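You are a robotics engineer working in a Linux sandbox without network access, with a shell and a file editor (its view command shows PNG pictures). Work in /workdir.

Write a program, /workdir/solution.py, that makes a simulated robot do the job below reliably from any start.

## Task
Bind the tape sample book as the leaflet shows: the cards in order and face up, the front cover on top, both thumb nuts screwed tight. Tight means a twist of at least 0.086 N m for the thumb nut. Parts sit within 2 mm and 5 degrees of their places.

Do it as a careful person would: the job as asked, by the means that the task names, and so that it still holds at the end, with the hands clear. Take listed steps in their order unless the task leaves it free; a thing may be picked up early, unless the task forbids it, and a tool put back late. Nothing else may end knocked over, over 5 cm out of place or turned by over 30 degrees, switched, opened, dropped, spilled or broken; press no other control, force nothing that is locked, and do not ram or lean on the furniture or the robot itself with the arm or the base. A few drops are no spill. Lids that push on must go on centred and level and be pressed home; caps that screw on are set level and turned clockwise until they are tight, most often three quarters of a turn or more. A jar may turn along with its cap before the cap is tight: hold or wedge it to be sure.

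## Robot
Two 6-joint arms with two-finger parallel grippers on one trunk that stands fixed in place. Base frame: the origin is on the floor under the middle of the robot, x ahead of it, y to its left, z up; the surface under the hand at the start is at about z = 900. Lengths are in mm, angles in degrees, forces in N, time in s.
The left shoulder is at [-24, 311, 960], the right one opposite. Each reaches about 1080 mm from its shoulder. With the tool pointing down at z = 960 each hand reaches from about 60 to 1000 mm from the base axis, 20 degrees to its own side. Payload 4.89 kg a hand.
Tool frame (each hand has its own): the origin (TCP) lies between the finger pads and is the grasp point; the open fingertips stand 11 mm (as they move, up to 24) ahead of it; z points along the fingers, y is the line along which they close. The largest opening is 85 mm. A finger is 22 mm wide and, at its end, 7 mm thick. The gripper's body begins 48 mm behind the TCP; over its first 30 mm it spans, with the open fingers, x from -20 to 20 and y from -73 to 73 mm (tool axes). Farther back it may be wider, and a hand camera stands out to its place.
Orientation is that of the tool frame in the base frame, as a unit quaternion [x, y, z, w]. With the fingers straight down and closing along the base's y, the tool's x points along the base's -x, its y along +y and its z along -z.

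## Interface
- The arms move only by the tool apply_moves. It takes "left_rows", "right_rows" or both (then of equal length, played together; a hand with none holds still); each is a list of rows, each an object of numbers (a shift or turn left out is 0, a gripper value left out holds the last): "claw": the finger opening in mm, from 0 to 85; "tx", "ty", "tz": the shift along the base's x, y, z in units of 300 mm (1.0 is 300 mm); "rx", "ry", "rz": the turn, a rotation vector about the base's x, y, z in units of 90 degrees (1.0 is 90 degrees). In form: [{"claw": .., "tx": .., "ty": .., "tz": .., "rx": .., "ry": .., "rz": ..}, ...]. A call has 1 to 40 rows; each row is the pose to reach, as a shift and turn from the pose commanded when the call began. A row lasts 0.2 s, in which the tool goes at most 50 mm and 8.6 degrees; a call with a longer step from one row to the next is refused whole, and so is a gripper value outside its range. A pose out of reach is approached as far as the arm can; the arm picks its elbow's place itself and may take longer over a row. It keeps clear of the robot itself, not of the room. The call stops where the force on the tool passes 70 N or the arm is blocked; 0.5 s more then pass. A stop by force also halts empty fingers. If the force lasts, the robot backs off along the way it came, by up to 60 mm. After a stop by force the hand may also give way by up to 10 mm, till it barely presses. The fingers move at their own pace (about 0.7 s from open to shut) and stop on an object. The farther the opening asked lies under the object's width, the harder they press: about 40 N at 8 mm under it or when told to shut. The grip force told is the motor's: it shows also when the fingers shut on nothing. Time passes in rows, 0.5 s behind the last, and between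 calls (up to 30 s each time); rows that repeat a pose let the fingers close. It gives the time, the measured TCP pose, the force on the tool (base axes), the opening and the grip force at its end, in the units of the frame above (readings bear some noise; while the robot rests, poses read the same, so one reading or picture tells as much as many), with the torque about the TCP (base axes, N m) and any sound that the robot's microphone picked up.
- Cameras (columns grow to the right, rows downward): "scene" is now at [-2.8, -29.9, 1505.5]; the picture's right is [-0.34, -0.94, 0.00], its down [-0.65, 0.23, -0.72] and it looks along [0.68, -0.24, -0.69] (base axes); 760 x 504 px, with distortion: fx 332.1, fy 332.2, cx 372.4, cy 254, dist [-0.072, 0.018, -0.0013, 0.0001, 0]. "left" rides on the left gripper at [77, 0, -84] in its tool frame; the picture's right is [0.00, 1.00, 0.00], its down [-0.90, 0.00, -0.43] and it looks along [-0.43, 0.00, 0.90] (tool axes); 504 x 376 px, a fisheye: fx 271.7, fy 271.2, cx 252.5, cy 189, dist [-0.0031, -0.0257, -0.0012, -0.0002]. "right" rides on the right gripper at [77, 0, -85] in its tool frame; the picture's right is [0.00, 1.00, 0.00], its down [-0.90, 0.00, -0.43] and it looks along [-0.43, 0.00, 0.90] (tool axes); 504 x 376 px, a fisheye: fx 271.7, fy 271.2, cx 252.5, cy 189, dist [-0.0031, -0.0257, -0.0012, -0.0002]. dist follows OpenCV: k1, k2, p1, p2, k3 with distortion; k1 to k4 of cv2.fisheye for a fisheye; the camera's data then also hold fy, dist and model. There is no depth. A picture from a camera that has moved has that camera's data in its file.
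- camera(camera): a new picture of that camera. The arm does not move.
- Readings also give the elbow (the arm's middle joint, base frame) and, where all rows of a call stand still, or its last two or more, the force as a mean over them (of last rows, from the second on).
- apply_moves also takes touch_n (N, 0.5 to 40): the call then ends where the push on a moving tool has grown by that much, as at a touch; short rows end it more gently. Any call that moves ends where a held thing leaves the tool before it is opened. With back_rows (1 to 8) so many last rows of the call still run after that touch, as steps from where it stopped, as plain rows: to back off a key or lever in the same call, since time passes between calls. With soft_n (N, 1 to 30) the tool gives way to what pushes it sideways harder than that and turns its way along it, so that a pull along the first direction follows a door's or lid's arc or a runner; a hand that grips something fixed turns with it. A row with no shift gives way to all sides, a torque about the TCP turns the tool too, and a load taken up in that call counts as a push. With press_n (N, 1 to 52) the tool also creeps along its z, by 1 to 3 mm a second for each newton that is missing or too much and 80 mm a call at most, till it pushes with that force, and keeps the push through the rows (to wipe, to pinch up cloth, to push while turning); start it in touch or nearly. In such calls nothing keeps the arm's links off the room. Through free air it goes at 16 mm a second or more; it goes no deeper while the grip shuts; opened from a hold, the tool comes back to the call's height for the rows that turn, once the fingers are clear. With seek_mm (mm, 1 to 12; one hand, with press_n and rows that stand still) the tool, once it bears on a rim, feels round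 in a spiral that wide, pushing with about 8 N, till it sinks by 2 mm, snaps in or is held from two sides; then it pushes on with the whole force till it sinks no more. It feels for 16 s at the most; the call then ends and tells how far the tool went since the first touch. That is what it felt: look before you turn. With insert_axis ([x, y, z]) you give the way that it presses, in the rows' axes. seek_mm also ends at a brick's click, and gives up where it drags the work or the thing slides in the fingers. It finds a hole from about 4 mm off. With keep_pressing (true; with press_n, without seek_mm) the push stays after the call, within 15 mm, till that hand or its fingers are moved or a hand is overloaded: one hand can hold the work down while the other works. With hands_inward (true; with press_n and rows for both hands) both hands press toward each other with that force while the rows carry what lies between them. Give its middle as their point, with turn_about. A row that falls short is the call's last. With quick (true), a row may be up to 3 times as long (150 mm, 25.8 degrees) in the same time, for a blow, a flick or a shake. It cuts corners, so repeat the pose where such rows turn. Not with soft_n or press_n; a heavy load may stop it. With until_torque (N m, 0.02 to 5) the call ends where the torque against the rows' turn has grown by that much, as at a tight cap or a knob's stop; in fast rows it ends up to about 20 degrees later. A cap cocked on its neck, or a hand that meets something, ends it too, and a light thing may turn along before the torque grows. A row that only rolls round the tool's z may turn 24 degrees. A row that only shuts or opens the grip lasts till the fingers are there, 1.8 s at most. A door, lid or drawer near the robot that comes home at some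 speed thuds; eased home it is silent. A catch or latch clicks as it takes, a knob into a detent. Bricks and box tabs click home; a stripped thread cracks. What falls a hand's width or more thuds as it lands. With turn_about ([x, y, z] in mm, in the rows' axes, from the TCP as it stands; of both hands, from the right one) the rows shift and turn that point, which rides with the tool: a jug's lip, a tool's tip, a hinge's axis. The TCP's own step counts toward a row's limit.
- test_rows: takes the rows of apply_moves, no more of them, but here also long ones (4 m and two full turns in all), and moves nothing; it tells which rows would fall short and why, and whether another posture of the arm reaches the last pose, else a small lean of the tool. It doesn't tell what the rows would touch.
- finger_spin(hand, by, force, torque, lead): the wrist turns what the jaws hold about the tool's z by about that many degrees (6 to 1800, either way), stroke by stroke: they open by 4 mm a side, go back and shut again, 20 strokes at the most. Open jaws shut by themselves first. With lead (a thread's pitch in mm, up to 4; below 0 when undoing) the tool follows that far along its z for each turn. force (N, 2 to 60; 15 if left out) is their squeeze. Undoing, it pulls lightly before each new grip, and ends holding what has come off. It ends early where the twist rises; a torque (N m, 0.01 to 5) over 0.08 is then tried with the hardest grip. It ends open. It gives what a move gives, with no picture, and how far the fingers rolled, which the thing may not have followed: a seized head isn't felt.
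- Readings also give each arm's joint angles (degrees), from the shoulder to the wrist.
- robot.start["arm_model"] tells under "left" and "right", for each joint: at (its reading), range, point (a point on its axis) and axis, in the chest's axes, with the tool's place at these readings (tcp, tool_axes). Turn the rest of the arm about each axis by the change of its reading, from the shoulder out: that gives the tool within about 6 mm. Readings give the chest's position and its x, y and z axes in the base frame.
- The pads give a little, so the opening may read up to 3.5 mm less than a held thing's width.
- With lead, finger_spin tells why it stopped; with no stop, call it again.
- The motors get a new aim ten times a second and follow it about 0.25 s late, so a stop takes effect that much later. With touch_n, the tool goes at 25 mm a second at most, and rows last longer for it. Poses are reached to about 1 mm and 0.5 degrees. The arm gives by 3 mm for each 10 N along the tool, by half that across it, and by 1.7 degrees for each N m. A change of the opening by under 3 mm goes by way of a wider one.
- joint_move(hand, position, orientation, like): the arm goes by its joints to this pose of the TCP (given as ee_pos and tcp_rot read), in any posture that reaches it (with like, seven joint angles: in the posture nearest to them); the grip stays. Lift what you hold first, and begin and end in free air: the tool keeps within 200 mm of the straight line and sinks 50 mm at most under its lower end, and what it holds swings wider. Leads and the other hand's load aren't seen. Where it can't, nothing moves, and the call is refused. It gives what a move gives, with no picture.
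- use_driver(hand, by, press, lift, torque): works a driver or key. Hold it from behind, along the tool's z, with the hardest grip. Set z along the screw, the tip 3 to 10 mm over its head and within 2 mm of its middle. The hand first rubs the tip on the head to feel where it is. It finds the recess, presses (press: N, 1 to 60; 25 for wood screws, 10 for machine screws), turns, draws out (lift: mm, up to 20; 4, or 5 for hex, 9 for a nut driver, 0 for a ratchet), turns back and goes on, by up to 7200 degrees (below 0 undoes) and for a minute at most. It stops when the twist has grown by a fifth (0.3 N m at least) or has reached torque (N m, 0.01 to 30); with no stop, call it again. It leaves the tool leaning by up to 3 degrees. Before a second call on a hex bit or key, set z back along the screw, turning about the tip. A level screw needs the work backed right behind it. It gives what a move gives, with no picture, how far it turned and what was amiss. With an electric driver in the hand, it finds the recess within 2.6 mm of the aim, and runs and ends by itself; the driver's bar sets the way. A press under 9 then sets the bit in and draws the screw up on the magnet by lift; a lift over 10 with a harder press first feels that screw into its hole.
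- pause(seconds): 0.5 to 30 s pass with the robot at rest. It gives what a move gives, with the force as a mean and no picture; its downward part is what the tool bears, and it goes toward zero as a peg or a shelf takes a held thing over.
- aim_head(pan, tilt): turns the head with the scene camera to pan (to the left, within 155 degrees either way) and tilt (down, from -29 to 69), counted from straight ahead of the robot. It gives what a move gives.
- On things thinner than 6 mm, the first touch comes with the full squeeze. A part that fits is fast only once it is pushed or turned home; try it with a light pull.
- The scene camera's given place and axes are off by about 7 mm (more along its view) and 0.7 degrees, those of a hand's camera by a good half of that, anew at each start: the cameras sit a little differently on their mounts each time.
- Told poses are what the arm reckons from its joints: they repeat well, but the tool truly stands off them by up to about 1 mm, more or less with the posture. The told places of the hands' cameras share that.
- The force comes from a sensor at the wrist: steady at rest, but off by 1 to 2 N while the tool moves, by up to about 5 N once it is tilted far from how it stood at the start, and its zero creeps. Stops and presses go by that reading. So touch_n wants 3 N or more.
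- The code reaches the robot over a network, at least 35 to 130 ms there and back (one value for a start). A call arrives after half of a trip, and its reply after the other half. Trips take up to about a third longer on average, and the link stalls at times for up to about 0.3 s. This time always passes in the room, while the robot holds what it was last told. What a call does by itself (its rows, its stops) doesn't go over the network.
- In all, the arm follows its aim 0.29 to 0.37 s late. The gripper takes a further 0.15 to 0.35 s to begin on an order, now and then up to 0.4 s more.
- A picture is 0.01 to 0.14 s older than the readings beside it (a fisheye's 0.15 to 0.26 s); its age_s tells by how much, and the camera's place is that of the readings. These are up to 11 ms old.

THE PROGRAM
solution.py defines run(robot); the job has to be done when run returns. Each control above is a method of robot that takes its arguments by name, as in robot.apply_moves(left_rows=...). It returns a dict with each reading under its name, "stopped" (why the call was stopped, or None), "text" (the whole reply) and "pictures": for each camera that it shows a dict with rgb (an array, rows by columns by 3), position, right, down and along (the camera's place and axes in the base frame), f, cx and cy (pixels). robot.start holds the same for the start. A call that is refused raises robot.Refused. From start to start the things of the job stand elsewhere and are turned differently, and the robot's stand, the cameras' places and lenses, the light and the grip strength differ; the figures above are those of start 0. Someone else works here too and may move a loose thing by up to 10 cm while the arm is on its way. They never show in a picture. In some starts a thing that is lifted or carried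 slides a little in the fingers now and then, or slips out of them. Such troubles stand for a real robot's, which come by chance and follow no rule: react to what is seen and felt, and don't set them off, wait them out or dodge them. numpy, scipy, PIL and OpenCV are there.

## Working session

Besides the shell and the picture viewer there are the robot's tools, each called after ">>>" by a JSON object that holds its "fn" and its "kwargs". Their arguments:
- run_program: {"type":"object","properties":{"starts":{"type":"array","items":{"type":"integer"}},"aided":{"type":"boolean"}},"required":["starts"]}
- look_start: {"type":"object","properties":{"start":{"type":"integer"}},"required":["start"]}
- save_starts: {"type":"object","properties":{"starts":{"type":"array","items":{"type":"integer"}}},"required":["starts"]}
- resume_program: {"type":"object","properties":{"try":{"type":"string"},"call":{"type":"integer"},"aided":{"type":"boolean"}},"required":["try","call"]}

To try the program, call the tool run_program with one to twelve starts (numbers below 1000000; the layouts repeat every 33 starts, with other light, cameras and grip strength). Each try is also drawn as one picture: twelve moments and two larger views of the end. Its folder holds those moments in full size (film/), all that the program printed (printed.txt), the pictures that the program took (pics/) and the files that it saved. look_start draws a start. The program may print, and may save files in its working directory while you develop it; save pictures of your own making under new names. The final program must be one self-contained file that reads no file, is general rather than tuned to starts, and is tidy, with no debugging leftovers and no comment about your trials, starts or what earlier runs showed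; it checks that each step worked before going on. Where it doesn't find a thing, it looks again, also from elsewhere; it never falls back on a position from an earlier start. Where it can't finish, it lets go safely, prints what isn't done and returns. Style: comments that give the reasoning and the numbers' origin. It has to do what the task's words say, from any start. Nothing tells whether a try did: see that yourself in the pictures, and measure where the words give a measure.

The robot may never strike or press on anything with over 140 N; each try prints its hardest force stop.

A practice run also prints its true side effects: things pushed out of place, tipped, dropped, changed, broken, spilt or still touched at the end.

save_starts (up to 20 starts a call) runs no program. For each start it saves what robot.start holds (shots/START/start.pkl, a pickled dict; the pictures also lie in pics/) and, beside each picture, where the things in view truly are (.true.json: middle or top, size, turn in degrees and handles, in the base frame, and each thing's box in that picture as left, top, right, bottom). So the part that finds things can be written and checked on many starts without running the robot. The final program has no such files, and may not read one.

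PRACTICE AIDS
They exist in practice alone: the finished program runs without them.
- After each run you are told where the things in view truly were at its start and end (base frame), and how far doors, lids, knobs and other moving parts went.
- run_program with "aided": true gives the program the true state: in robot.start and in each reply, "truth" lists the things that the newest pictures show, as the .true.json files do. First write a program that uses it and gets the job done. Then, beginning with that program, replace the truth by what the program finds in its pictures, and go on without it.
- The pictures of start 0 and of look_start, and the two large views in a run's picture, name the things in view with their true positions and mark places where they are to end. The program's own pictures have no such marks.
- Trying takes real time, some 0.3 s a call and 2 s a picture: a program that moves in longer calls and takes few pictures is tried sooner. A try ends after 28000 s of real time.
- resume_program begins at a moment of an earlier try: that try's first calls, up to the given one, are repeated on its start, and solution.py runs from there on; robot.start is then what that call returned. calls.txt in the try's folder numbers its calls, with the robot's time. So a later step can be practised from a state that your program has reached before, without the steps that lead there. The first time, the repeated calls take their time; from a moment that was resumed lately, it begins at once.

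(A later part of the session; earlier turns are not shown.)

```bash
cd /workdir; sed -n 1,420p src/20_vision.py
```

```text
# --------------------------------------------------------------------------
# Pictures
# --------------------------------------------------------------------------
# Colours as (log R/G, log B/G) less the same of the table's wood. Taken so, they
# stay within about 0.1 whatever the light, the shadows and the colour cast.
HUES = {"wood": (0.0, 0.0), "grey": (-0.25, 0.50), "red": (0.80, 0.38), "orange": (0.38, -0.23),
        "yellow": (0.0, -0.58), "green": (-0.75, -0.19), "purple": (0.13, 1.08),
        "pink": (0.31, 0.59), "blue": (-0.51, 0.99), "navy": (-0.40, 0.81)}
HUE_SPREAD = 0.13
# Both covers and the blue card count as one colour; their print tells them apart.
BLUISH = ("back", "front", "blue")


def tone_table(strength):
    """The camera squeezes highlights, which pales them; this table undoes that."""
    value = np.arange(256) / 255.0
    linear = np.where(value < 0.04045, value / 12.92, ((value + 0.055) / 1.055) ** 2.4)
    return ((linear / (1.0 - strength * linear) + 0.004) ** (1 / 2.2)).astype(np.float32)


# At 0.7 shade scales all channels alike; at 0.4 the blur of an edge is even on both sides.
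HUE_TONE, EDGE_TONE = tone_table(0.7), tone_table(0.4)
CLIPPED = np.log(HUE_TONE[254])
DEPTH_OF_HUE = np.interp(np.arange(256), (40, 205), (0.53, 1.0))


def hue_of(logs):
    return logs[..., [0, 2]] - logs[..., [1]]


def sample(image, pixels):
    pixels = pixels.astype(np.float32)
    rows = pixels.reshape(-1, pixels.shape[-2], 2)
    values = cv2.remap(image, rows[..., 0], rows[..., 1], cv2.INTER_LINEAR)
    return values.reshape(pixels.shape[:-1] + image.shape[2:])


class Optics:
    """What all pictures of the hand camera share: the error of its told place (shift, turn)
    and lens (focal length and bend in percent, centre in pixels), and the wood's hue."""

    def __init__(self):
        self.error = np.zeros(10)
        self.wood = None


class View:
    """One picture of the hand camera, with the tool's pose and opening at that moment."""

    def __init__(self, picture, tool, opening, optics):
        axes = np.array([picture["right"], picture["down"], picture["along"]], float).T
        # The picture's own position stands about 1 mm off the TCP's readings, which the moves
        # go by. So the camera is placed from the TCP, at its told mount (camera axes here).
        self.told = pose(tool[:3, 3] + axes @ (0.0, -33.2, -109.1), Rotation.from_matrix(axes).as_matrix())
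        self.focal = np.array([picture["f"], picture["fy"]], float)
        self.centre = np.array([picture["cx"], picture["cy"]], float)
        self.dist = np.array(picture["dist"], float)
        self.tool, self.opening, self.optics = tool, opening, optics
        rgb = np.asarray(picture["rgb"], np.uint8)
        smooth, self.mixing = (cv2.GaussianBlur(tone[rgb], (0, 0), 0.7) for tone in (HUE_TONE, EDGE_TONE))
        # Dark colours come out paler: hues are in full at a pixel value of 205, and 0.53 of that at 40.
        logs = np.minimum(np.log(smooth), CLIPPED)
        top = logs.max(axis=2, keepdims=True)
        self.logs = (top + (logs - top) / np.interp(top, np.log(HUE_TONE), DEPTH_OF_HUE)).astype(np.float32)
        self.free = self._free_of_hand()
        self.blown = float((rgb[..., 1] >= 252)[self.free > 0].mean())
        self._chances = None

    def eye(self):
        return (self.told @ nudge(self.optics.error))[:3, 3]

    def project(self, points, error=None):
        """Pixels of points in the base frame, by OpenCV's fisheye model."""
        error = self.optics.error if error is None else error
        camera = self.told @ nudge(error)
        seen = (points - camera[:3, 3]) @ camera[:3, :3]
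        radius = np.hypot(seen[..., 0], seen[..., 1]) + 1e-9
        angle = np.arctan2(radius, seen[..., 2])
        square, k = angle ** 2, self.dist
        bent = angle * (1 + square * (k[0] + error[7] / 100 + square * (k[1] + square * (k[2] + square * k[3]))))
        focal = self.focal * (1 + error[6] / 100)
        return seen[..., :2] * (bent / radius)[..., None] * focal + self.centre + error[8:10]

    def _free_of_hand(self):
        """1 where the picture shows the room, 0 on the gripper and outside the lens circle."""
        height, width = self.logs.shape[:2]
        free = np.zeros((height, width), np.uint8)
        cv2.circle(free, tuple(int(c) for c in self.centre), 262, 1, -1)
        free[:2], free[-2:], free[:, :2], free[:, -2:] = 0, 0, 0, 0
        half, tip = self.opening / 2, finger_reach(self.opening)
        # Each part is the hull of its sections (half size in x, y from, y to, z), tool axes.
        parts = [[(10, y, y + 10, -48), (24, y, y + 10, -80)] for y in range(-40, 40, 10)]
        for side in (-1, 1):
            knuckle = (14, side * (half - 1), side * (half + 32), tip - 42)
            parts.append([(11, side * half, side * (half + 8), tip), (11, side * half, side * (half + 14), tip - 38)])
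            parts.append([knuckle, (20, side * (half - 1), side * (half + 8), tip - 46), (20, side * 11, side * 50, -56)])
        hand = np.zeros_like(free)
        for sections in parts:
            corners = [(sign * x, y, z) for x, *ys, z in sections for y in ys for sign in (-1, 1)]
            pixels = self.project(place(self.tool, corners)).round().astype(np.int32)
            cv2.fillConvexPoly(hand, cv2.convexHull(pixels), 1)
        free[cv2.dilate(hand, np.ones((11, 11), np.uint8)) > 0] = 0
        return free.astype(np.float32)

    def without(self, rim):
        """This view, less what the points of rim enclose (a thing in the hand)."""
        hidden = np.zeros(self.free.shape, np.uint8)
        cv2.fillConvexPoly(hidden, cv2.convexHull(self.project(rim).round().astype(np.int32)), 1)
        other = copy.copy(self)
        other.free = self.free * (cv2.dilate(hidden, np.ones((9, 9), np.uint8)) == 0)
        return other

    def shows(self, points):
        return sample(self.free, self.project(points)) > 0.99

    def off(self, colour):
        """For each pixel, how far its hue is off this colour's, and by how much that colour's strongest
        channel would overflow there. Its weakest one, the last to clip, tells the brightness."""
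        shares = np.insert(self.optics.wood + HUES[colour], 1, 0.0).astype(np.float32)
        expected = self.logs[..., [shares.argmin()]] + (shares - shares.min())
        return hue_of(self.logs - np.minimum(expected, CLIPPED)), np.maximum(expected[..., shares.argmax()] - CLIPPED, 0)

    def chance(self, colour):
        """For each pixel, how likely it has this colour (or that of this sheet)."""
        if self._chances is None:
            # The wood is the brightest thing about, so it may well be blown out where nothing else is.
            cost = np.stack([(off ** 2).sum(-1) / HUE_SPREAD ** 2 + (overflow / (0.6 if name == "wood" else 0.28)) ** 2
                             for name in HUES for off, overflow in [self.off(name)]]) / 2
            odds = np.exp(cost.min(0) - cost)
            self._chances = dict(zip(HUES, odds / odds.sum(0)))
            self._chances["bluish"] = self._chances["blue"] + self._chances["navy"]
        return self._chances["bluish" if colour in BLUISH else colour]


def wood_hue(views):
    """The commonest warm hue in a strip under the hand, of pixels that are neither dark nor clipped."""
    logs = np.concatenate([view.logs[:, 200:305][view.free[:, 200:305] > 0] for view in views])
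    hues = hue_of(logs[(logs[:, 0] > np.log(HUE_TONE[140])) & (logs[:, 0] < np.log(HUE_TONE[251]))])
    hues = hues[hues[:, 1] < -0.25]
    mode = np.median(hues, axis=0)
    for radius in (0.3, 0.2, 0.15):
        mode = np.median(hues[np.linalg.norm(hues - mode, axis=1) < radius], axis=0)
    return mode


def from_above(views, layer, points):
    """layer(view) drawn onto a level grid of points and averaged over the views, the steepest counting most."""
    total, weight = np.zeros(points.shape[:2], np.float32), np.zeros(points.shape[:2], np.float32)
    for view in views:
        pixels = view.project(points)
        ray = view.eye() - points
        steepness = np.clip(ray[..., 2] / np.linalg.norm(ray, axis=-1), 0, 1)
        share = (sample(view.free, pixels) * steepness ** 4).astype(np.float32)
        total += share * sample(layer(view), pixels)
        weight += share
    return total / np.maximum(weight, 1e-4)


# --------------------------------------------------------------------------
# Finding sheets: a template gives the rough place, the outline the exact one.
# --------------------------------------------------------------------------
def rough_sheets(views, name, window, z, count):
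    """The best few places for a sheet of this colour at height z, within
    window = (x from, x to, y from, y to). The spine's side is still open."""
    step, rim = 2.5, 90.0
    xs, ys = np.arange(window[0] - rim, window[1] + rim, step), np.arange(window[2] - rim, window[3] + rim, step)
    colour = from_above(views, lambda view: view.chance(name), grid(xs, ys, z))
    cell = grid(np.arange(-rim, rim + 1, step), np.arange(-rim, rim + 1, step))
    best, best_yaw = np.full(colour.shape, -1.0, np.float32), np.zeros(colour.shape)
    for yaw in np.arange(0.0, 180.0, 5.0):
        local = np.abs(cell @ turn("z", yaw))
        outside = np.maximum(local[..., 0] - HALF_LENGTH, local[..., 1] - HALF_WIDTH)
        # The print pales the middle of a sheet, so its border counts most.
        inner = np.where(outside < -7, 0.3, 1.0) * (outside < 0)
        around = (outside > 2) & (outside < 10)
        score = cv2.filter2D(colour, -1, (inner / inner.sum() - around / around.sum()).astype(np.float32))
        best_yaw[score > best] = yaw
        best = np.maximum(best, score)
    margin = int(rim / step)
    best[:margin], best[-margin:], best[:, :margin], best[:, -margin:] = -1, -1, -1, -1
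    found = []
    while len(found) < count and best.max() > 0.15:
        row, column = np.unravel_index(best.argmax(), best.shape)
        found.append(lying(xs[column], ys[row], z, best_yaw[row, column]))
        cv2.circle(best, (int(column), int(row)), int(40 / step), -1.0, -1)
    return found


def outline(name):
    """Points on a sheet's top edge and their outward normals, clear of corners and tab."""
    points = []
    for x in np.arange(-69.0, 70.0, 3.0):
        points.append((x, HALF_WIDTH, 0, 0, 1, 0))
        if abs(x - TAB_X.get(name, 999)) > TAB_HALF + 3:
            points.append((x, -HALF_WIDTH, 0, 0, -1, 0))
    for y, side in itertools.product(np.arange(-21.0, 22.0, 2.0), (-1, 1)):
        points.append((side * HALF_LENGTH, y, 0, side, 0, 0))
    points = np.array(points, float)
    return points[:, :3], points[:, 3:]


class Edges:
    """Where one view shows the outline of a sheet that lies about at frame (within reach mm)."""

    def __init__(self, view, name, frame, reach):
        points, normals = outline(name)
        pixels = view.project(place(frame, points))
        along = view.project(place(frame, points + np.cross(normals, (0, 0, 1)))) - pixels
        along /= np.linalg.norm(along, axis=1, keepdims=True)
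        across = along[:, ::-1] * (1, -1)
        scale = ((view.project(place(frame, points + normals)) - pixels) * across).sum(1)
        across *= np.sign(scale)[:, None]
        # A side face in view is a dimmer strip of the same colour. It moves the edge
        # outward by about a third of its width and makes it less sure.
        side = np.maximum(((view.project(place(frame, points - (0, 0, THICK[name]))) - pixels) * across).sum(1), 0)
        points[side > 0, 2] = -THICK[name] / 3
        pixels += across * side[:, None] / 3

        def profile(image, offsets):
            lines = pixels[:, None] + offsets[..., None] * across[:, None]
            return sum(sample(image, lines + shift * along[:, None]) for shift in (-1, 0, 1)) / 3

        # First, to a pixel or so: where the sheet's colour ends.
        limit = np.maximum(np.abs(scale) * reach, 2.0)
        offsets = np.arange(-np.ceil(limit.max()), np.ceil(limit.max()) + 0.1, 0.5)
        inside, outside = (sum(profile(view.chance(name), offsets + sign * d) for d in (1, 2, 3)) / 3 for sign in (-1, 1))
        step = np.where(np.abs(offsets) <= limit[:, None], inside - outside, 0)
        rough = offsets[step.argmax(1)][:, None]
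        near = np.arange(-4.0, 4.1, 0.5)
        self.visible = int((profile(view.free, near[None]) > 0.99).all(1).sum())
        found = (step.max(1) > 0.3) & (profile(view.free, rough + near) > 0.99).all(1)

        # Then exactly: mix the channels so that what lies beyond the edge cancels, lit or
        # shaded. What is left is the sheet alone, and its steepest fall is the edge.
        light = profile(view.mixing, rough + near).astype(float)
        own, beyond = light[:, near <= -2.5].mean(1), light[:, near >= 2]
        clutter = np.einsum("nsi,nsj->nij", beyond, beyond) / beyond.shape[1]
        clutter += (0.05 * np.linalg.norm(own, axis=1) + 0.003)[:, None, None] ** 2 * np.eye(3)
        mix = np.linalg.solve(clutter, own[..., None])[..., 0]
        sheet = np.einsum("nsi,ni->ns", light, mix) / ((own * mix).sum(1, keepdims=True) + 1e-9)
        fall = sheet[:, :-2] - sheet[:, 2:]
        best = fall[:, 2:-2].argmax(1) + 2
        left, middle, right = (fall[np.arange(len(fall)), best + i] for i in (-1, 0, 1))
        found &= (middle >= np.maximum(left, right)) & (middle > 0.12)
        offset = rough[:, 0] + near[best + 1] + 0.25 * (left - right) / np.minimum(left - 2 * middle + right, -1e-9)
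        self.view, self.points, self.normals, self.across = view, points[found], normals[found], across[found]
        self.pixels = (pixels + offset[:, None] * across)[found]
        self.trust = 1 / np.hypot(1.0, 0.7 * side[found])

    def misses(self, frame, swell, error=None):
        """Pixels by which the outline of a sheet at frame misses these edges, weighted by
        trust. Blur makes a sheet look larger or smaller all round, by swell pixels."""
        miss = self.view.project(place(frame, self.points), error) - self.pixels
        return ((miss * self.across).sum(1) + swell) * self.trust


class Fit:
    """A sheet's pose fitted to its outline in some views. slack tells how far its height (mm)
    and tilt (degrees) may be expected to differ from the guess, reach how far off the guess is."""

    def __init__(self, views, name, guess, slack=(10.0, 8.0), reach=5.0):
        self.name, self.frame = name, guess
        spread = np.array([30.0, 30.0, slack[0], slack[1], slack[1], 15.0, 0.15])
        values = np.zeros(7)
        for search in (reach, reach * 0.6, reach * 0.3, 1.0):
            self.edges = [Edges(view, name, self.frame, search) for view in views]
            soft = max(0.4, search / 3)

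            def residuals(v):
                miss = np.concatenate([edges.misses(guess @ nudge(v), v[6]) for edges in self.edges])
                # Cauchy's loss keeps false edges from pulling; half a pixel is the noise.
                return np.r_[np.sign(miss) * soft * np.sqrt(np.log1p((miss / soft) ** 2)) / 0.5, v / spread]

            values = least_squares(residuals, values, max_nfev=15).x
            self.frame = guess @ nudge(values)
        close = [np.abs(edges.misses(self.frame, values[6])) < 1.0 for edges in self.edges]
        normals = np.concatenate([edges.normals[c] for edges, c in zip(self.edges, close)])
        self.share = len(normals) / max(1, sum(edges.visible for edges in self.edges))
        self.sides = [int((normals @ n > 0.5).sum()) for n in ((1, 0, 0), (-1, 0, 0), (0, 1, 0), (0, -1, 0))]
        # Most of what is in view must agree. Three sides fix the place; with all four, it is this sheet whole.
        self.good = self.share > 0.55 and min(max(self.sides[:2]), *self.sides[2:]) >= 4
        self.whole = self.good and min(self.sides) >= 4


def print_contrast(view, layer, frame, xs):
    """By how much layer is higher near a sheet's fore-edge than near its spine, over these xs.
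    The print lies off the middle, so it shows thus only on the right face, rightly turned."""
    fore, spine = (place(frame, grid(xs, side * np.arange(12.0, 19.0, 2.0))) for side in (-1, 1))
    steps = sample(layer, view.project(fore)).mean(0) - sample(layer, view.project(spine)).mean(0)
    steps = steps[view.shows(fore).all(0) & view.shows(spine).all(0)]
    return float(np.median(steps)) if len(steps) >= 4 else np.nan


def tab_evidence(view, name, frame):
    """How likely the place of this card's index tab has the card's colour; a half if it is hidden."""
    points = place(frame, grid(TAB_X[name] + np.arange(-5.0, 5.1, 2.5), -HALF_WIDTH - np.arange(2.5, 5.0)))
    return float(sample(view.chance(name), view.project(points)).mean()) if view.shows(points).all() else 0.5


def post_evidence(view, frame):
    """The share of the posts' length that differs from what lies beside it in the picture."""
    hits = []
    for foot in place(frame, POSTS):
        axis = np.array([(foot[0], foot[1], z) for z in np.arange(TABLE_Z + 8, POST_TOP, 2.0)])
        aside = np.cross(foot - view.eye(), (0, 0, 1))
        aside *= 5.5 / (np.linalg.norm(aside) + 1e-9)
        middle, left, right = (sample(view.logs, view.project(axis + s * aside)) for s in (0, -1, 1))
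        odd = np.minimum(np.linalg.norm(middle - left, axis=1), np.linalg.norm(middle - right, axis=1))
        hits.extend(odd[view.shows(axis)] > 0.2)
    return float(np.mean(hits)) if hits else 0.0


HALF_TURN = pose(axes=turn("z", 180))


def identify(view, name, frame):
    """frame turned so that its y points to the spine, if the sheet there is this one, face up."""
    lightness = view.logs.min(axis=2)
    paleness = lightness - view.logs.max(axis=2)        # which shade doesn't change
    middle, ends = np.arange(-35.0, 36.0, 2.5), np.r_[-66.0:-53.0:2.0, 54.0:67.0:2.0]
    for side in (frame, frame @ HALF_TURN):
        light = print_contrast(view, lightness, side, middle)
        # The front cover's white label (a contrast of 1 and more) leaves its ends bare.
        label = light - print_contrast(view, lightness, side, ends)
        if name == "front":
            matches = light > 0.7 and label > 0.5
        elif name == "back":
            # It is plain (a contrast within 0.1) and bears the posts.
            matches = abs(light) < 0.25 and post_evidence(view, side) > max(0.6, post_evidence(view, side @ HALF_TURN) + 0.25)
        else:
            # A card's print pales it by 0.08 (pink) and more, all along.
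            matches = (print_contrast(view, paleness, side, middle) > 0.04 and tab_evidence(view, name, side) > 0.35
                       and (name != "blue" or label < 0.4))
        if matches:
            return side
    return None


# A sheet that has fallen may lean on a rail, the book or the posts: its tilts about x and y, degrees.
LEANS = [(0, 0, 0), (20, 0, 0), (-20, 0, 0), (0, 12, 0), (0, -12, 0), (45, 0, 0), (-45, 0, 0)]


def find_sheet(views, name, window, heights, leans=LEANS[:1]):
    """The pose of this sheet within window, lying face up at about one of the heights, or None."""
    guesses = [guess for z in heights for guess in rough_sheets(views, name, window, z, 4 if name in BLUISH else 2)]
    for lean, guess in itertools.product(leans, guesses):
        # The view that shows most of the sheet, and most steeply, is the one to trust.
        rim = place(guess, outline(name)[0])
        ranked = sorted(views, key=lambda v: np.linalg.norm(v.eye() - guess[:3, 3]) / (v.shows(rim).mean() + 0.01) ** 3)
        for view in ranked[:2]:
            fit = Fit([view], name, guess @ nudge(np.r_[0.0, 0.0, 0.0, lean]), reach=10.0 if any(lean) else 7.0)
            frame = identify(view, name, fit.frame) if fit.whole else None
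            if frame is not None:
                fit = Fit([view], name, frame, reach=2.0)
                if fit.whole:
                    return fit.frame
    return None


def calibrate(optics, views, sheets):
    """Sets the camera's error from views of sheets (name: rough pose) that lie still and level.
    Turning the hand between views shows where the camera sits about the tool's axis; the
    sheets' known size and height give the rest. Returns the mean miss in pixels."""
    sightings = []
    for (name, frame), view in itertools.product(sheets.items(), views):
        if view.shows(place(frame, outline(name)[0])).mean() > 0.7:
            fit = Fit([view], name, frame, slack=(4.0, 1.0), reach=9.0)
            if fit.whole:
                sightings.append((list(sheets).index(name), fit.edges[0]))
    frames = list(sheets.values())
    # Expected errors: the mount's as told, the lens's a guess. Each sheet may shift and turn.
    spread = np.r_[4, 4, 4, 0.4, 0.4, 0.4, 0.4, 0.2, 1, 1, np.tile([20, 20, 0.2, 5, 0.5], len(frames))]

    def misses(values):
        moved = [(f @ lying(*v[:4]), v[4]) for f, v in zip(frames, values[10:].reshape(-1, 5))]
        return np.concatenate([edges.misses(*moved[i], values[:10]) for i, edges in sightings])

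    if len(sightings) < 4:
        return np.inf
    values = np.r_[optics.error, np.zeros(5 * len(frames))]
    for soft in (3.0, 0.5):
        # Neighbouring edge points err together, so they count as if their noise were 2 pixels.
        values = least_squares(lambda v: np.r_[misses(v), 2.0 * v / spread], values, loss="soft_l1", f_scale=soft,
                               x_scale=spread, max_nfev=25).x
    optics.error = values[:10]
    return float(np.abs(misses(values)).mean())


def find_leaflet(views, window):
    """The line (y, x from, x to) on which the leaflet stands to the right of the parts, or None.
    Its white lower margin is the first long run of paper met from the left."""
    step = 4.0
    xs, ys = np.arange(window[0], window[1], step), np.arange(window[3], window[2] - 150, -step)
    paper = from_above(views, lambda view: view.chance("grey"), grid(xs, ys, TABLE_Z))
    # It may stand a few degrees askew, so look through a band 24 mm deep.
    paper = cv2.dilate((paper > 0.6).astype(np.uint8), np.ones((6, 5), np.uint8), anchor=(2, 0))
    for y, row in zip(ys, paper):
        runs = np.flatnonzero(np.diff(np.r_[0, row, 0])).reshape(-1, 2)
        for first, last in runs:
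            if (last - first) * step > 350:
                return y - 12.0, xs[first], xs[last - 1]
    return None


# --------------------------------------------------------------------------
# Finding nuts. A nut's frame lies in the middle of its underside, z up.
# --------------------------------------------------------------------------
CIRCLE = np.array([turn("z", angle)[:, 0] for angle in range(0, 360, 6)])
NUT_HEAD = np.vstack([NUT_RADIUS * CIRCLE + (0, 0, z) for z in (COLLAR_HEIGHT, NUT_HEIGHT)])
NUT_COLLAR = np.vstack([COLLAR_RADIUS * CIRCLE + (0, 0, z) for z in (0, COLLAR_HEIGHT)])


def nut_points(frame):
    return place(frame, np.vstack([NUT_HEAD[::5], NUT_COLLAR[::5]]))


def brass(view):
    """Brass is a deeper yellow than the wood, by 0.2 to 0.6 on this scale."""
    off, _ = view.off("wood")
    return 0.5 * off[..., 0] - off[..., 1]
```

```bash
cd /workdir; sed -n 420,520p src/20_vision.py; cat src/30_arm.py
```

```text
    return 0.5 * off[..., 0] - off[..., 1]


def rough_nuts(views, window, z):
    """Places within window where a disc of a nut's size stands out on the table or the cover
    (at height z), the clearest first."""
    def layer(view):
        # A glare turns the top white, so on the table any hue counts that is not the wood's.
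        return np.clip((np.abs(brass(view)) if z == TABLE_Z else brass(view)) / 0.3, 0, 1)

    step = 1.5
    points = grid(np.arange(window[0], window[1], step), np.arange(window[2], window[3], step), z + 9.0)
    radius = np.linalg.norm(grid(np.arange(-21.0, 22.0, step), np.arange(-21.0, 22.0, step)), axis=-1)
    disc, ring = radius < NUT_RADIUS - 2, (radius > NUT_RADIUS + 5) & (radius < NUT_RADIUS + 11)
    score = cv2.filter2D(from_above(views, layer, points), -1, (disc / disc.sum() - ring / ring.sum()).astype(np.float32))
    found = []
    while len(found) < 40 and score.max() > 0.2:
        row, column = np.unravel_index(score.argmax(), score.shape)
        found.append(lying(*points[row, column, :2], z, 0.0))
        cv2.circle(score, (int(column), int(row)), int(16 / step), -1.0, -1)
    return found


class NutFit:
    """A nut's place fitted to its head's silhouette in one view. Its height and tilt stay as guessed."""

    def __init__(self, view, guess, reach):
        normals, image, self.frame = CIRCLE[:, :2], brass(view), guess
        for search in (reach, reach / 2, 1.2, 1.2):
            # The silhouette's point for each direction in the picture is the farthest of both rims.
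            pixels = view.project(place(self.frame, NUT_HEAD))
            pixels = pixels[(normals @ pixels.T).argmax(1)]
            middle, *moved = view.project(place(self.frame, (0, 0, NUT_HEIGHT / 2)) + np.eye(3, k=-1))
            per_mm = (np.array(moved) - middle).T
            limit = search * np.linalg.norm(per_mm, axis=0).mean()
            offsets = np.arange(-limit, limit + 0.01, 0.25)

            def profile(layer, shift):
                return sample(layer, pixels[:, None] + (offsets + shift)[:, None] * normals[:, None])

            fall = profile(image, -1.0) + profile(image, -2.0) - profile(image, 1.0) - profile(image, 2.0)
            shown = sample(view.free, pixels[None])[0] > 0.99
            fall *= profile(view.free, 2.0) > 0.99
            offset, found = offsets[fall.argmax(1)], shown & (fall.max(1) > 0.12)
            # Unknowns: the shift in x and y, and the swell by blur (pixels, hardly one).
            rows = np.column_stack([normals @ per_mm, np.ones(len(normals))])
            values = least_squares(lambda v: np.r_[(rows @ v - offset)[found], v * (0.02, 0.02, 3.0)], np.zeros(3),
                                   loss="cauchy", f_scale=max(0.6, limit / 4)).x
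            self.frame = shifted(self.frame, *values[:2])
        agree = found & (np.abs(rows @ values - offset) < 1.2)
        self.share = agree.sum() / max(shown.sum(), 1)
        self.good = agree.sum() >= 12 and self.share > 0.6


def is_upright(view, nut):
    """In a slanting view the closed top of a standing nut is smooth: its lightness strays from an
    even slope by 0.01. The hole, the collar or the knurls make that 0.07 and more."""
    spots = np.vstack([radius * CIRCLE[::2] for radius in np.arange(0.5, 5.0, 0.75)])
    lightness = sample(view.logs[..., 1], view.project(place(nut, spots + (0, 0, NUT_HEIGHT)))[None])[0]
    slope = np.column_stack([spots[:, :2], np.ones(len(spots))])
    return (lightness - slope @ np.linalg.lstsq(slope, lightness, rcond=None)[0]).std() < 0.035


def fallen_nut(views, guess):
    """The pose of a nut that has fallen over near guess, or None. It can rest upside down, on its
    side, or on the rims of head and collar; the silhouette that covers the most brass tells which."""
    middle, half, fine = guess[:3, 3] + (0, 0, NUT_HEIGHT / 2), 60, 4
    shifts = grid(np.arange(-14.0, 14.1, 0.5), np.arange(-14.0, 14.1, 0.5))
    patches = []
    for view in views:
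        corner = view.project(middle).round() - half
        pixels = grid(np.arange(2 * half + 1), np.arange(2 * half + 1))[..., :2] + corner
        patch = sample(brass(view), pixels)
        patch /= max(np.percentile(patch[half - 15:half + 16, half - 15:half + 16], 80), 0.15)
        area = (np.linalg.norm(view.eye() - middle) / view.focal[0]) ** 2
        patches.append((corner, (np.clip((patch - 0.35) / 0.2, -1, 1) * sample(view.free, pixels) * area).astype(np.float32)))
    best, best_score = None, 90.0 * len(views)      # square mm; a whole nut covers about 200
    for tilt, azimuth in [(180, 0), *itertools.product((50, 90), range(0, 360, 10))]:
        axes = turn("z", azimuth) @ turn("y", tilt)
        nut = pose(middle - axes[:, 2] * NUT_HEIGHT / 2, axes)
        nut = shifted(nut, z=guess[2, 3] - nut_points(nut)[:, 2].min())
        score = 0.0
        for view, (corner, patch) in zip(views, patches):
            shape = np.zeros(np.multiply(patch.shape, fine), np.uint8)
            for part in (NUT_HEAD, NUT_COLLAR):
                pixels = (view.project(place(nut, part)) - corner + 0.5) * fine
                cv2.fillConvexPoly(shape, cv2.convexHull(pixels.astype(np.int32)), 1)
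            shape = cv2.resize(shape.astype(np.float32), patch.shape, interpolation=cv2.INTER_AREA)
            covered = cv2.filter2D(patch, -1, shape, borderType=cv2.BORDER_CONSTANT)
            score = score + sample(covered, view.project(middle + shifts) - view.project(middle) + half)
        if score.max() > best_score:
            best, best_score = shifted(nut, *shifts[np.unravel_index(score.argmax(), score.shape)]), score.max()
    return best


# --------------------------------------------------------------------------
# The arms
# --------------------------------------------------------------------------
DOWN = np.diag([-1.0, 1.0, -1.0])      # fingers down, camera on the robot's side
# From robot.start["arm_model"], for the right arm: the base joint's place, the wrist's offset to
# the left of the arm's plane, upper arm plus forearm, and the two wrist links.
ARM_BASE = np.array([60.0, -420.0, 960.0])
WRIST_OFFSET, ARM_LENGTH, WRIST_LINK, TOOL_LENGTH = 134.0, 817.0, 100.0, 242.0
ROLL_LIMIT = 175.0
FOREARM_RADIUS = 70.0                  # of a ball that holds the housing at the forearm's end
# The shoulder's housing hangs level with the table top. With the base joint turned outward by
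# 30 degrees it meets the edge of a table that stands as near as the robot's stand allows.
BASE_LIMIT = -28.0
# Empty fingertips travel at this height: 10 mm over a nut that has just been set on its post.
TRAVEL_Z = POST_TOP + 18.0
NO_POINTS = np.zeros((0, 3))


class Trouble(Exception):
    """A step did not work; the message says why."""


def hand_boxes(opening):
    """One half of the hand (y above 0) as boxes in tool axes, each as two opposite corners:
    fingertip, finger, knuckle, links, body with wrist, camera."""
    half, tip = opening / 2, finger_reach(opening)
    return np.array([[(-11, half, tip - 15), (11, half + 8, tip)],
                     [(-11, half, tip - 38), (11, half + 14, tip - 15)],
                     [(-20, 0, -78), (20, half + 32, tip - 38)],
                     [(-12, 0, -80), (12, max(half + 32, 62), -40)],
                     [(-40, 0, -290), (40, 40, -78)],
                     [(40, 0, -115), (100, 25, -65)]], float)


@functools.lru_cache(maxsize=64)
def hand_points(opening):
    """Points all over the hand, in tool axes."""
    shares = np.array(list(itertools.product((0, 1), (0, 1), np.linspace(0, 1, 5))))
    points = np.vstack([low + shares * (high - low) for low, high in hand_boxes(opening)])
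    return np.vstack([points, points * (1, -1, 1)])


def hand_gap(tool, opening, points):
    """How near the hand at tool comes to any of these points."""
    local = place(inverse(tool), points)[:, None]
    local[..., 1] = np.abs(local[..., 1])
    boxes = hand_boxes(opening)
    outside = np.maximum(np.maximum(boxes[:, 0] - local, local - boxes[:, 1]), 0)
    return np.linalg.norm(outside, axis=-1).min(initial=np.inf)


def tip_height(tool, opening):
    """The height of the fingers' lowest corner; a finger is 22 mm wide and 7 mm thick."""
    return (tool[2, 3] + finger_reach(opening) * tool[2, 2]
            - 11.0 * abs(tool[2, 0]) - (opening / 2 + 7.0) * abs(tool[2, 1]))


def tips_at(x, y, z, opening, yaw, lean=0.0, azimuth=0.0):
    """The tool's pose with the fingertips over (x, y) and their lowest corner at height z. The hand
    is turned from DOWN by yaw; then its wrist leans towards azimuth."""
    axes = turn("z", azimuth) @ turn("y", lean) @ turn("z", yaw - azimuth) @ DOWN
    tool = pose((x, y, z) - finger_reach(opening) * axes[:, 2], axes)
    return shifted(tool, z=z - tip_height(tool, opening))


class Hand:
    """One arm: where its tool is, where it may go, and its moves."""

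    def __init__(self, robot, side):
        self.robot, self.side, self.leaflet = robot, side, None
        self.mirror = np.diag([1.0, 1.0 if side == "right" else -1.0, 1.0, 1.0])
        self.load = NO_POINTS           # points of the thing that it holds, in tool axes
        self._note(robot.start)

    def _note(self, reply, aim=None):
        """Takes the readings and returns why the call stopped. Rows count from the commanded
        pose (aim), which the tool misses by a chance 0.5 mm; so a reading corrects the aim by
        a quarter only, unless it is far off or the call was stopped."""
        def reading(name):
            return reply[f"{self.side}_{name}"]

        self.tool = pose(reading("ee_pos"), Rotation.from_quat(reading("tcp_rot")).as_matrix())
        self.opening, self.force, self.moment = reading("grip_width"), reading("ft_force"), reading("moment")
        self.aim = self.tool
        if aim is not None and not reply["stopped"]:
            off = inverse(aim) @ self.tool
            shift, swing = off[:3, 3], rotvec(off[:3, :3])
            if np.linalg.norm(shift) < 2.0 and np.linalg.norm(swing) < 1.2:
                self.aim = aim @ nudge(np.r_[shift, swing] / 4)
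        return reply["stopped"]

    def tip_z(self):
        return tip_height(self.tool, self.opening)

    # ---- where the arm can go --------------------------------------------
    def posture(self, tool):
        """For a tool pose: the base joint, the roll joint, and where the forearm ends.
        The left arm is worked out as the right one's mirror image."""
        tool = self.mirror @ tool @ self.mirror
        wrist = tool[:3, 3] - TOOL_LENGTH * tool[:3, 2]
        dx, dy = wrist[:2] - ARM_BASE[:2]
        base = np.arctan2(dy, dx) - np.arcsin(min(1.0, WRIST_OFFSET / np.hypot(dx, dy)))
        left = np.array([-np.sin(base), np.cos(base), 0.0])
        link = np.cross(left, tool[:3, 2])
        link /= np.linalg.norm(link)
        roll = np.arctan2(np.cross(link, tool[:3, 0]) @ tool[:3, 2], link @ tool[:3, 0])
        return np.degrees(base), np.degrees(roll), wrist + WRIST_LINK * link - WRIST_OFFSET * left

    def wrist_points(self, tool):
        """The wrist's middle and the forearm's end."""
        return np.array([place(tool, (0, 0, -TOOL_LENGTH)), self.mirror[:3, :3] @ self.posture(tool)[2]])

    def can_be(self, tool, opening, spare=1.0):
        """Whether the arm reaches tool clear of its limits, the table and the leaflet.
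        Plans ask for more to spare than the moves that carry them out."""
        base, roll, forearm = self.posture(tool)
        if (base < BASE_LIMIT - 1 + spare or abs(roll) > ROLL_LIMIT - 1 - 2 * spare
                or np.linalg.norm(forearm - ARM_BASE) > ARM_LENGTH - 4 - 6 * spare
                or forearm[2] - FOREARM_RADIUS < POST_TOP + 10 + 3 * spare):
            return False
        if self.leaflet is None:
            return True
        # The leaflet's face leans back by 36 degrees.
        y, x_from, x_to = self.leaflet
        points = np.vstack([place(tool, hand_points(opening)), self.mirror[:3, :3] @ forearm])
        before = 0.81 * (points[:, 1] - y) + 0.59 * (points[:, 2] - TABLE_Z)
        beside = np.maximum(x_from - points[:, 0], points[:, 0] - x_to)
        gaps = np.hypot(np.maximum(before, 0), np.maximum(beside, 0))
        return bool(min(gaps.min(), gaps[-1] - FOREARM_RADIUS) > 3 + 3 * spare)

    def way(self, start, goal, step=40.0, swing=7.5):
        """Poses from start to goal, at most step mm and swing degrees apart, easing in and out.
        The roll goes the way that the wrist's stops allow, which may be the long one."""
        cross = np.cross(start[:3, 2], goal[:3, 2])
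        lean = cross * np.arcsin(min(1.0, np.linalg.norm(cross))) / (np.linalg.norm(cross) + 1e-12)
        roll = yaw_of((cv2.Rodrigues(lean)[0] @ start[:3, :3]).T @ goal[:3, :3])
        (base0, roll0, _), (base1, roll1, _) = self.posture(start), self.posture(goal)
        by_joints = ((roll1 - base1) - (roll0 - base0)) * self.mirror[1, 1]
        roll = by_joints + wrap(roll - by_joints)
        shift = goal[:3, 3] - start[:3, 3]
        count = max(np.linalg.norm(shift) / step, np.hypot(np.degrees(np.linalg.norm(lean)), roll) / swing)
        strides = np.ones(max(1, int(np.ceil(count))))
        if len(strides) > 1:
            strides = np.r_[0.5, strides[1:], 0.5]
        return [pose(start[:3, 3] + t * shift, cv2.Rodrigues(t * lean)[0] @ start[:3, :3] @ turn("z", t * roll))
                for t in np.cumsum(strides) / strides.sum()]

    def can_follow(self, frames, opening, spare=1.0):
        rolls = [self.posture(frame)[1] for frame in frames]
        return np.abs(np.diff(rolls)).max(initial=0) < 90 and all(self.can_be(f, opening, spare) for f in frames)

    # ---- moves -----------------------------------------------------------
    def play(self, frames, claw=None, **options):
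        """Runs through these tool poses. Returns why it stopped early, or None."""
        # 20 rows turn by 150 degrees at most, so no rotation vector wraps round.
        for first in range(0, len(frames), 20):
            rows, part = [], frames[first:first + 20]
            for frame in part:
                values = np.r_[(frame[:3, 3] - self.aim[:3, 3]) / 300, rotvec(frame[:3, :3] @ self.aim[:3, :3].T) / 90]
                rows.append(dict(zip(("tx", "ty", "tz", "rx", "ry", "rz"), values.tolist())))
                if claw is not None:
                    rows[-1]["claw"] = float(claw)
            stopped = self._note(self.robot.apply_moves(**{f"{self.side}_rows": rows}, **options), part[-1])
            if stopped:
                return stopped
        return None

    def follow(self, frames, claw=None):
        """Plays poses through free air. It rests at the end, since pictures are 0.25 s old."""
        stopped = self.play(frames + frames[-1:], claw)
        if stopped or np.linalg.norm(self.tool[:3, 3] - frames[-1][:3, 3]) > 14.0:
            raise Trouble(stopped or f"the {self.side} arm fell short")

    def move(self, goal, claw=None, step=40.0, swing=7.5):
        self.follow(self.way(self.aim, goal, step, swing), claw)

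    def rise(self, by, step=15.0):
        self.move(shifted(self.aim, z=by), step=step)

    def lower(self, goal, step, force=4.0):
        """Goes down to goal, or until something bears; returns how far above goal it ends.
        The force reading is noisy in motion, so a touch counts when it comes twice at one height."""
        for _ in range(8):
            before = self.tool[2, 3]
            stopped = self.play(self.way(self.aim, goal, step), touch_n=force)
            if not stopped or before - self.tool[2, 3] < 0.6:
                break
        return self.tool[2, 3] - goal[2, 3]

    def set_claw(self, opening):
        self.play([self.aim] * 2, np.clip(opening, 0.0, 85.0))

    def travel(self, goal, claw=None, step=40.0, height=TRAVEL_Z):
        """Up until the fingertips and their load are at height, across, and down to goal. A large
        turn is made well to the left of the leaflet, and as far left as the shoulder needs."""
        opening = self.opening if claw is None else claw
        swing = np.linalg.norm(rotvec(self.aim[:3, :3].T @ goal[:3, :3]))
        if distance(goal, self.aim) < 4.0 and swing < 4.0:
            return self.move(goal, claw, step=15.0)

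        def too_low(tool):
            lowest = place(tool, self.load)[:, 2].min(initial=tip_height(tool, min(opening, self.opening)))
            return max(0.0, height - lowest)

        start, end = (shifted(tool, z=too_low(tool)) for tool in (self.aim, goal))
        routes = [[end]] if swing < 25 else []
        for left, near in itertools.product((0.0, 60.0, 120.0, 180.0), (end, start)):
            y = near[1, 3] if self.leaflet is None else max(near[1, 3], self.leaflet[0] + 110.0)
            hub = [pose((np.clip(near[0, 3], 450.0, 750.0), y + left, max(start[2, 3], end[2, 3])), tool[:3, :3])
                   for tool in (start, end)]
            lift = max(map(too_low, self.way(*hub)))
            routes.append([shifted(tool, z=lift) for tool in hub] + [end])
        if start[2, 3] > self.aim[2, 3] + 1.0:
            self.move(start, step=15.0)
        for route in routes:
            stops = [self.aim, *route, goal]
            legs = [self.way(a, b, step) for a, b in zip(stops, stops[1:]) if not np.allclose(a, b, atol=1e-6)]
            frames = [frame for leg in legs for frame in leg + leg[-1:]][:-1] or [goal]
            if self.can_follow(frames, opening, spare=0.0):
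                return self.follow(frames, claw)
        raise Trouble("there is no clear way for the arm")

    def press(self, depth):
        """Aims this much deeper than the surface that the tool touches; the arm's give makes the force."""
        goal = shifted(self.aim, z=-depth)
        if not self.play(self.way(self.aim, goal, step=2.5) + [goal]):
            self.aim = goal

    def rub(self, shifts, force):
        """Moves level through these shifts (x, y) while the fingertips keep pressing with force."""
        self.play([shifted(self.aim, *shift) for shift in shifts], press_n=force)
        self.rest()

    def spin(self, degrees, torque):
        """Turns a nut clockwise, following its thread. Returns why it stopped early, or None."""
        return self._note(self.robot.finger_spin(hand=self.side, by=degrees, force=15, torque=torque, lead=NUT_PITCH))

    def rest(self):
        """Stands still for a moment, which gives steady force readings."""
        self._note(self.robot.pause(seconds=0.6), self.aim)
```

```bash
cd /workdir; cat src/40_plan.py
```

```text
# --------------------------------------------------------------------------
# Plans: how to take hold of things. Obstacles are clouds of points.
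# --------------------------------------------------------------------------
CARRY_Z = POST_TOP + 16.0       # of a carried sheet's top face; the fingertips then pass 6 mm over the posts
NUT_OPENING = 32.0              # 7 mm to spare on each side of a nut
NUT_TIPS = 2.5                  # the fingertips hold a nut this far above its underside: by its whole head
FREE_STROKE, HELD_STROKE = 180, 120     # degrees: finger_spin's full stroke, and one that is asked for singly


def sheet_points(name, frame):
    body = grid(np.linspace(-HALF_LENGTH, HALF_LENGTH, 26), np.linspace(-HALF_WIDTH, HALF_WIDTH, 8)).reshape(-1, 3)
    tab = [(TAB_X[name] + x, -HALF_WIDTH - TAB_OUT, 0) for x in (-TAB_HALF, 0, TAB_HALF) if name in CARDS]
    return place(frame, np.vstack([body, *tab]))


def rail_points(frame):
    """The rest's two rails under a card that lies on it: 10 mm wide, and as long as the cards' spacing."""
    points = place(frame, grid((-57.0, -47.0, 47.0, 57.0), np.linspace(-44.0, 44.0, 12)).reshape(-1, 3))
    points[:, 2] = RAIL_TOP
    return points


def beside(frame, points):
    """How far each point lies outside a sheet at frame (with room for any tab), seen from above."""
    local = place(inverse(levelled(frame, 0.0)), points)[:, :2] + (0.0, TAB_OUT / 2)
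    return (np.abs(local) - (HALF_LENGTH, HALF_WIDTH + TAB_OUT / 2)).max(axis=1)


def fingers_fit(tool, opening, obstacles):
    """Whether the hand keeps off the table, and 3 mm aside of the obstacles. Fingertips may
    graze the top of a thing, as they must to pick a card off it."""
    return tip_height(tool, opening) > TABLE_Z - 0.8 and hand_gap(tool, opening, obstacles - (0, 0, 4.0)) > 3.0


class Grip:
    """The fingers take a sheet by its long edges. flip tells at which end the camera is, pitch
    (degrees) how the hand leans along the sheet, along (mm) where the pads hold it, and under (mm)
    how far they reach under it: the deeper the firmer, if there is room."""

    def __init__(self, name, flip, pitch, along, under):
        axes = turn("y", pitch) @ turn("z", 0 if flip else 180) @ DOWN
        self.along = along
        self.cost = abs(pitch) + abs(along) / 3 + 2 * flip + {7.0: 0, 3.0: 25, 0.5: 60}[under]
        if under == 7.0:
            # The tips must stay over the stack while the holes are 6 mm on the posts.
            under = max(min(under, POST_TOP - 7.2 - LEVEL[name] + THICK[name]), 3.0 + abs(pitch) / 12)
        depth = THICK[name] + under
        # A leaning pad crosses the sheet's edge with one corner; lower is that corner's side.
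        lower, slope, sunk = np.sign(pitch) or 1.0, np.tan(np.radians(abs(pitch))), depth - THICK[name] / 2
        half = (min(sunk / (slope + 1e-9), 22.0 * np.cos(np.radians(pitch))) + sunk * slope) / 2
        # The pad must bear on 10 mm of the edge, and clear the index tab or bear squarely on it.
        from_tab = abs(along - TAB_X.get(name, 999))
        on_tab = from_tab <= max(half - 5.0, 3.0)
        self.sound = half > 5.0 and (on_tab or from_tab >= TAB_HALF + half + 3.0)
        self.cost += 3 * on_tab
        self.width = 2 * HALF_WIDTH + TAB_OUT * on_tab
        self.opening = self.width + 16.0
        corner = np.array([along + lower * (half - sunk * slope), -TAB_OUT / 2 * on_tab, -depth])
        tip = corner - lower * 11.0 * turn("y", pitch)[:, 0]
        self.tool = pose(tip - finger_reach(self.width - 2) * axes[:, 2], axes)      # in the sheet's frame


@functools.lru_cache(maxsize=None)
def grips(name):
    """All sound grips on a sheet, the plainest first."""
    choices = itertools.product((0, 1), range(-36, 37, 3), range(-30, 31, 3), (7.0, 3.0, 0.5))
    return sorted((grip for grip in itertools.starmap(functools.partial(Grip, name), choices) if grip.sound),
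                  key=lambda grip: grip.cost)


def usable_grips(hand, choices, frame, obstacles, spare=1.0):
    """Those of choices with which the hand can pick up a sheet at frame."""
    nearby = obstacles[beside(frame, obstacles) < 150.0]
    for grip in choices:
        tool = frame @ grip.tool
        if (tip_height(tool, grip.width) > TABLE_Z - 0.8
                and hand.can_follow([tool, levelled(frame, CARRY_Z) @ grip.tool], grip.opening, spare)
                and all(fingers_fit(tool, opening, nearby) for opening in (grip.width, grip.opening))):
            yield grip


def serves(hand, grip, name, book, spare=1.0):
    """Whether a sheet in this grip can be brought down on the book."""
    low, high = (at_height(book, z) @ grip.tool for z in (LEVEL[name] + 3.0, CARRY_Z))
    camera_z = place(low, (77.0, 0.0, -85.0))[2]
    return camera_z > RAIL_TOP + 40.0 and hand.can_follow([low, high], grip.opening, spare)


def plan_drag(hand, name, frame, obstacles, table_edge, may_meet, suits):
    """How shut fingertips, pressing on a sheet, draw it to a place that suits and where it can be
    gripped: the tool's pose at the start, and the sheet's at the end. None if there is no way.
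    may_meet allows the sheet to brush against other things as it goes."""
    underside = sheet_points(name, frame)[:, 2].min() - THICK[name]
    ahead = obstacles[(obstacles[:, 2] > underside + 1.5) & (beside(frame, obstacles) > -1.0)]
    ends = []
    # The ways include the one along the rails to the next card's place, 88 mm on.
    for way, direction in itertools.product((25, 40, 55, 70, 88, 110), yaw_of(frame) + np.arange(0.0, 360.0, 22.5)):
        path = [shifted(frame, *(t * way * turn("z", direction)[:2, 0])) for t in np.linspace(0, 1, 6)[1:]]
        met = ahead[np.any([beside(step, ahead) < 0.0 for step in path], axis=0)]
        below = obstacles[beside(path[-1], obstacles) < 2.0]
        end = levelled(path[-1], below[:, 2].max(initial=TABLE_Z) + THICK[name])
        # Best is a short way to a level bed: bare table, or something under both ends.
        bed = place(inverse(end), below[below[:, 2] > end[2, 3] - THICK[name] - 1.0])[:, 0]
        rocks = len(bed) > 0 and not bed.min() < -20.0 < 20.0 < bed.max()
        on_table = end[2, 3] < POST_TOP and sheet_points(name, end)[:, 1].max() < table_edge
        if on_table and (len(met) > 0) == may_meet and suits(end):
            ends.append((way + 3 * len(met) + 70 * rocks, end))
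    for _, end in sorted(ends, key=lambda entry: entry[0]):
        if next(usable_grips(hand, grips(name)[::7], end, obstacles, spare=2.0), None) is None:
            continue
        shift = (end - frame)[:2, 3]
        # A hand that leans to the left reaches nearer to the shoulder and the leaflet.
        for lean, along, yaw in itertools.product((0, 20, 35), (0, -20, 20, -40, 40), (0, 90, -90)):
            tool = tips_at(*place(frame, (along, 0, 0)), 0.0, yaw, lean, 90.0)
            if (hand.can_follow([shifted(tool, z=40.0), tool, shifted(tool, *shift)], 0.0)
                    and all(fingers_fit(shifted(tool, *(t * shift)), 0.0, obstacles) for t in np.linspace(0, 1, 6))):
                return tool, end
    return None


def plan_slide(hand, book, obstacles, table_edge, suits):
    """The shortest slide of the book to a pose that suits, 8 mm clear of the obstacles:
    the tool's pose at its start and its end, and the book's pose then."""
    shifts = itertools.product(range(-40, 41, 20), range(-20, 161, 20), range(-90, 91, 15))
    for dx, dy, dyaw in sorted(shifts, key=lambda s: np.hypot(s[0], s[1]) + abs(s[2]))[1:]:
        path = [shifted(book @ lying(0, 0, 0, t * dyaw), t * dx, t * dy) for t in np.linspace(0, 1, 9)]
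        if (sheet_points("back", path[-1])[:, 1].max() > table_edge
                or any(beside(frame, obstacles).min() < 8.0 for frame in path[2:])):
            continue
        for flip in (180.0, 0.0):
            tools = [tips_at(*frame[:2, 3], TABLE_Z + 0.5, 2 * HALF_WIDTH, yaw_of(frame) + flip) for frame in path]
            if hand.can_follow(tools, 76.0) and fingers_fit(tools[0], 76.0, obstacles) and suits(path[-1]):
                return tools[0], tools[-1], path[-1]
    return None


def plan_nut_shift(hand, nut, obstacles, spots):
    """How to take a nut that has fallen over or stands hemmed in, and set it down at one of the free
    spots, turned towards upright. Returns both tool poses and the nut's width in the grip, or None.

    Near the table the hand can lean by 30 degrees to its camera's side and by 57 to the other.
    A turn of 72 degrees is enough: the nut then settles from its side onto its foot, or from
    its head onto its side, since its middle of mass tips over at 34 and at 62 degrees."""
    tilt, head, floor = tilt_of(nut), place(nut, (0, 0, 8.0)), nut_points(nut)[:, 2].min()
    azimuths = [bearing(nut[:, 2])] if 10 < tilt < 170 else range(0, 360, 30)
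    # Each way: the hand's lean towards the nut's top, its yaw, the turn, and the width.
    ways = [(lean, yaw, min(tilt, lean + (57 if yaw else 30)), 2 * NUT_RADIUS)
            for lean, yaw in ((0, 180), (0, 0), (15, 180), (30, 180), (24, 0), (42, 0))]
    ways = [way for way in ways if way[2] >= min(tilt, 72.0)]
    # Failing these, it is only taken out into the open; one that has rolled against something, by its ends.
    ways += [(0, yaw, 0, 2 * NUT_RADIUS) for yaw in (180, 0)] + [(0, yaw, 0, NUT_HEIGHT) for yaw in (90, -90) if 80 < tilt < 100]
    for (lean, yaw, swing, width), offset, azimuth in itertools.product(ways, (3, -3, 0, 6, -6), azimuths):
        centre = head if width > NUT_HEIGHT else place(nut, (0, 0, NUT_HEIGHT / 2))
        tool = tips_at(*centre[:2], floor + 0.8, width, azimuth + yaw, lean, azimuth)
        # Slide it level until the nut's centre lies offset mm beside the pads' middle line.
        level = tool[:3, 0] * (1, 1, 0)
        tool = shifted(tool, *(level * (place(inverse(tool), centre)[0] - offset) / (level @ level)))
        if not (place(inverse(tool), centre)[2] < finger_reach(width) + 0.5
                and hand.can_follow([tool, shifted(tool, z=60.0)], width + 15.0)
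                and all(fingers_fit(tool, opening, obstacles) for opening in (width, width + 15.0))):
            continue
        # One that stays on its side is laid with its top towards the robot, from where it is easiest to right.
        best = wrap(180.0 - azimuth) if swing == 0 and 10 < tilt < 170 else 0.0
        for spot, heading in itertools.product(spots, sorted(range(-180, 180, 30), key=lambda h: abs(wrap(h - best)))):
            down = pose(spot, turn("z", azimuth + heading) @ turn("y", -swing) @ turn("z", -azimuth)) @ shifted(tool, *-centre)
            lowest = nut_points(down @ inverse(tool) @ nut)[:, 2].min()
            drop = lowest - tip_height(down, width)         # by which the fingers would touch first
            down = shifted(down, z=TABLE_Z - lowest + max(drop, 0.0))
            if (drop < 2.0 and hand.can_follow([down, shifted(down, z=60.0)], width + 15.0, spare=2.0)
                    and fingers_fit(down, width + 15.0, obstacles)):
                return tool, down, width
    return None


def strokes(hand, book, post, stroke):
    """Ways to stand for turning the nut on a post: the hand's first yaw, and its poses over a stroke.
    finger_spin rolls clockwise from there, and up to 15 degrees more where it tightens."""
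    x, y, z = place(book, POSTS[post])
    for yaw in sorted(range(-180, 180, 15), key=lambda yaw: abs(yaw - 90)):
        tools = [tips_at(x, y, z + NUT_TIPS, 2 * NUT_RADIUS, yaw - a) for a in range(-15, stroke + 31, 15)]
        if hand.can_follow(tools, NUT_OPENING):
            yield yaw, tools


def holds(right, left, book, post, spare=1.0):
    """Ways to hold the book down while the right hand turns the nut on this post: the pose in which
    the left fingertips press on the cover's far corner, and the right hand's first yaw. The left
    hand leans to the left and turns its slim side to the right one. The wrists must stay 170 mm
    apart, or the robot holds the arm back."""
    nut, other = place(book, POSTS[post]), nut_points(book @ pose(POSTS[1 - post]))
    corner = place(book, (-np.sign(POSTS[post, 0]) * 60.0, -12.0, 0.0))
    ways = list(strokes(right, book, post, HELD_STROKE)) if corner[1] > nut[1] - 35.0 + 2 * spare else []
    for azimuth, lean in itertools.product((105, 90, 120, 75, 135, 60), (35.0, 40.0)) if ways else ():
        tool = tips_at(*corner, 0.0, bearing(corner + 50.0 * turn("z", azimuth)[:, 0] - nut) + 180.0, lean, azimuth)
        approach = [tool] + [shifted(tool, z=20.0) @ pose((0, 0, -back)) for back in (0, 40, 80, 120)]
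        wrists = left.wrist_points(tool)[:, None] - right.wrist_points(ways[0][1][0])
        if (np.linalg.norm(wrists, axis=-1).min() < 168.0 + 2 * spare or wrists[..., 1].min() < 80.0
                or hand_gap(tool, 0.0, other) < 5.0 or not left.can_follow(approach, 0.0, spare)):
            continue
        for yaw, tools in ways:
            swept = np.vstack([place(t, hand_points(NUT_OPENING)) for t in tools])
            if all(hand_gap(t, 0.0, swept) > 12.0 + 2 * spare for t in approach):
                yield tool, yaw
                break
```

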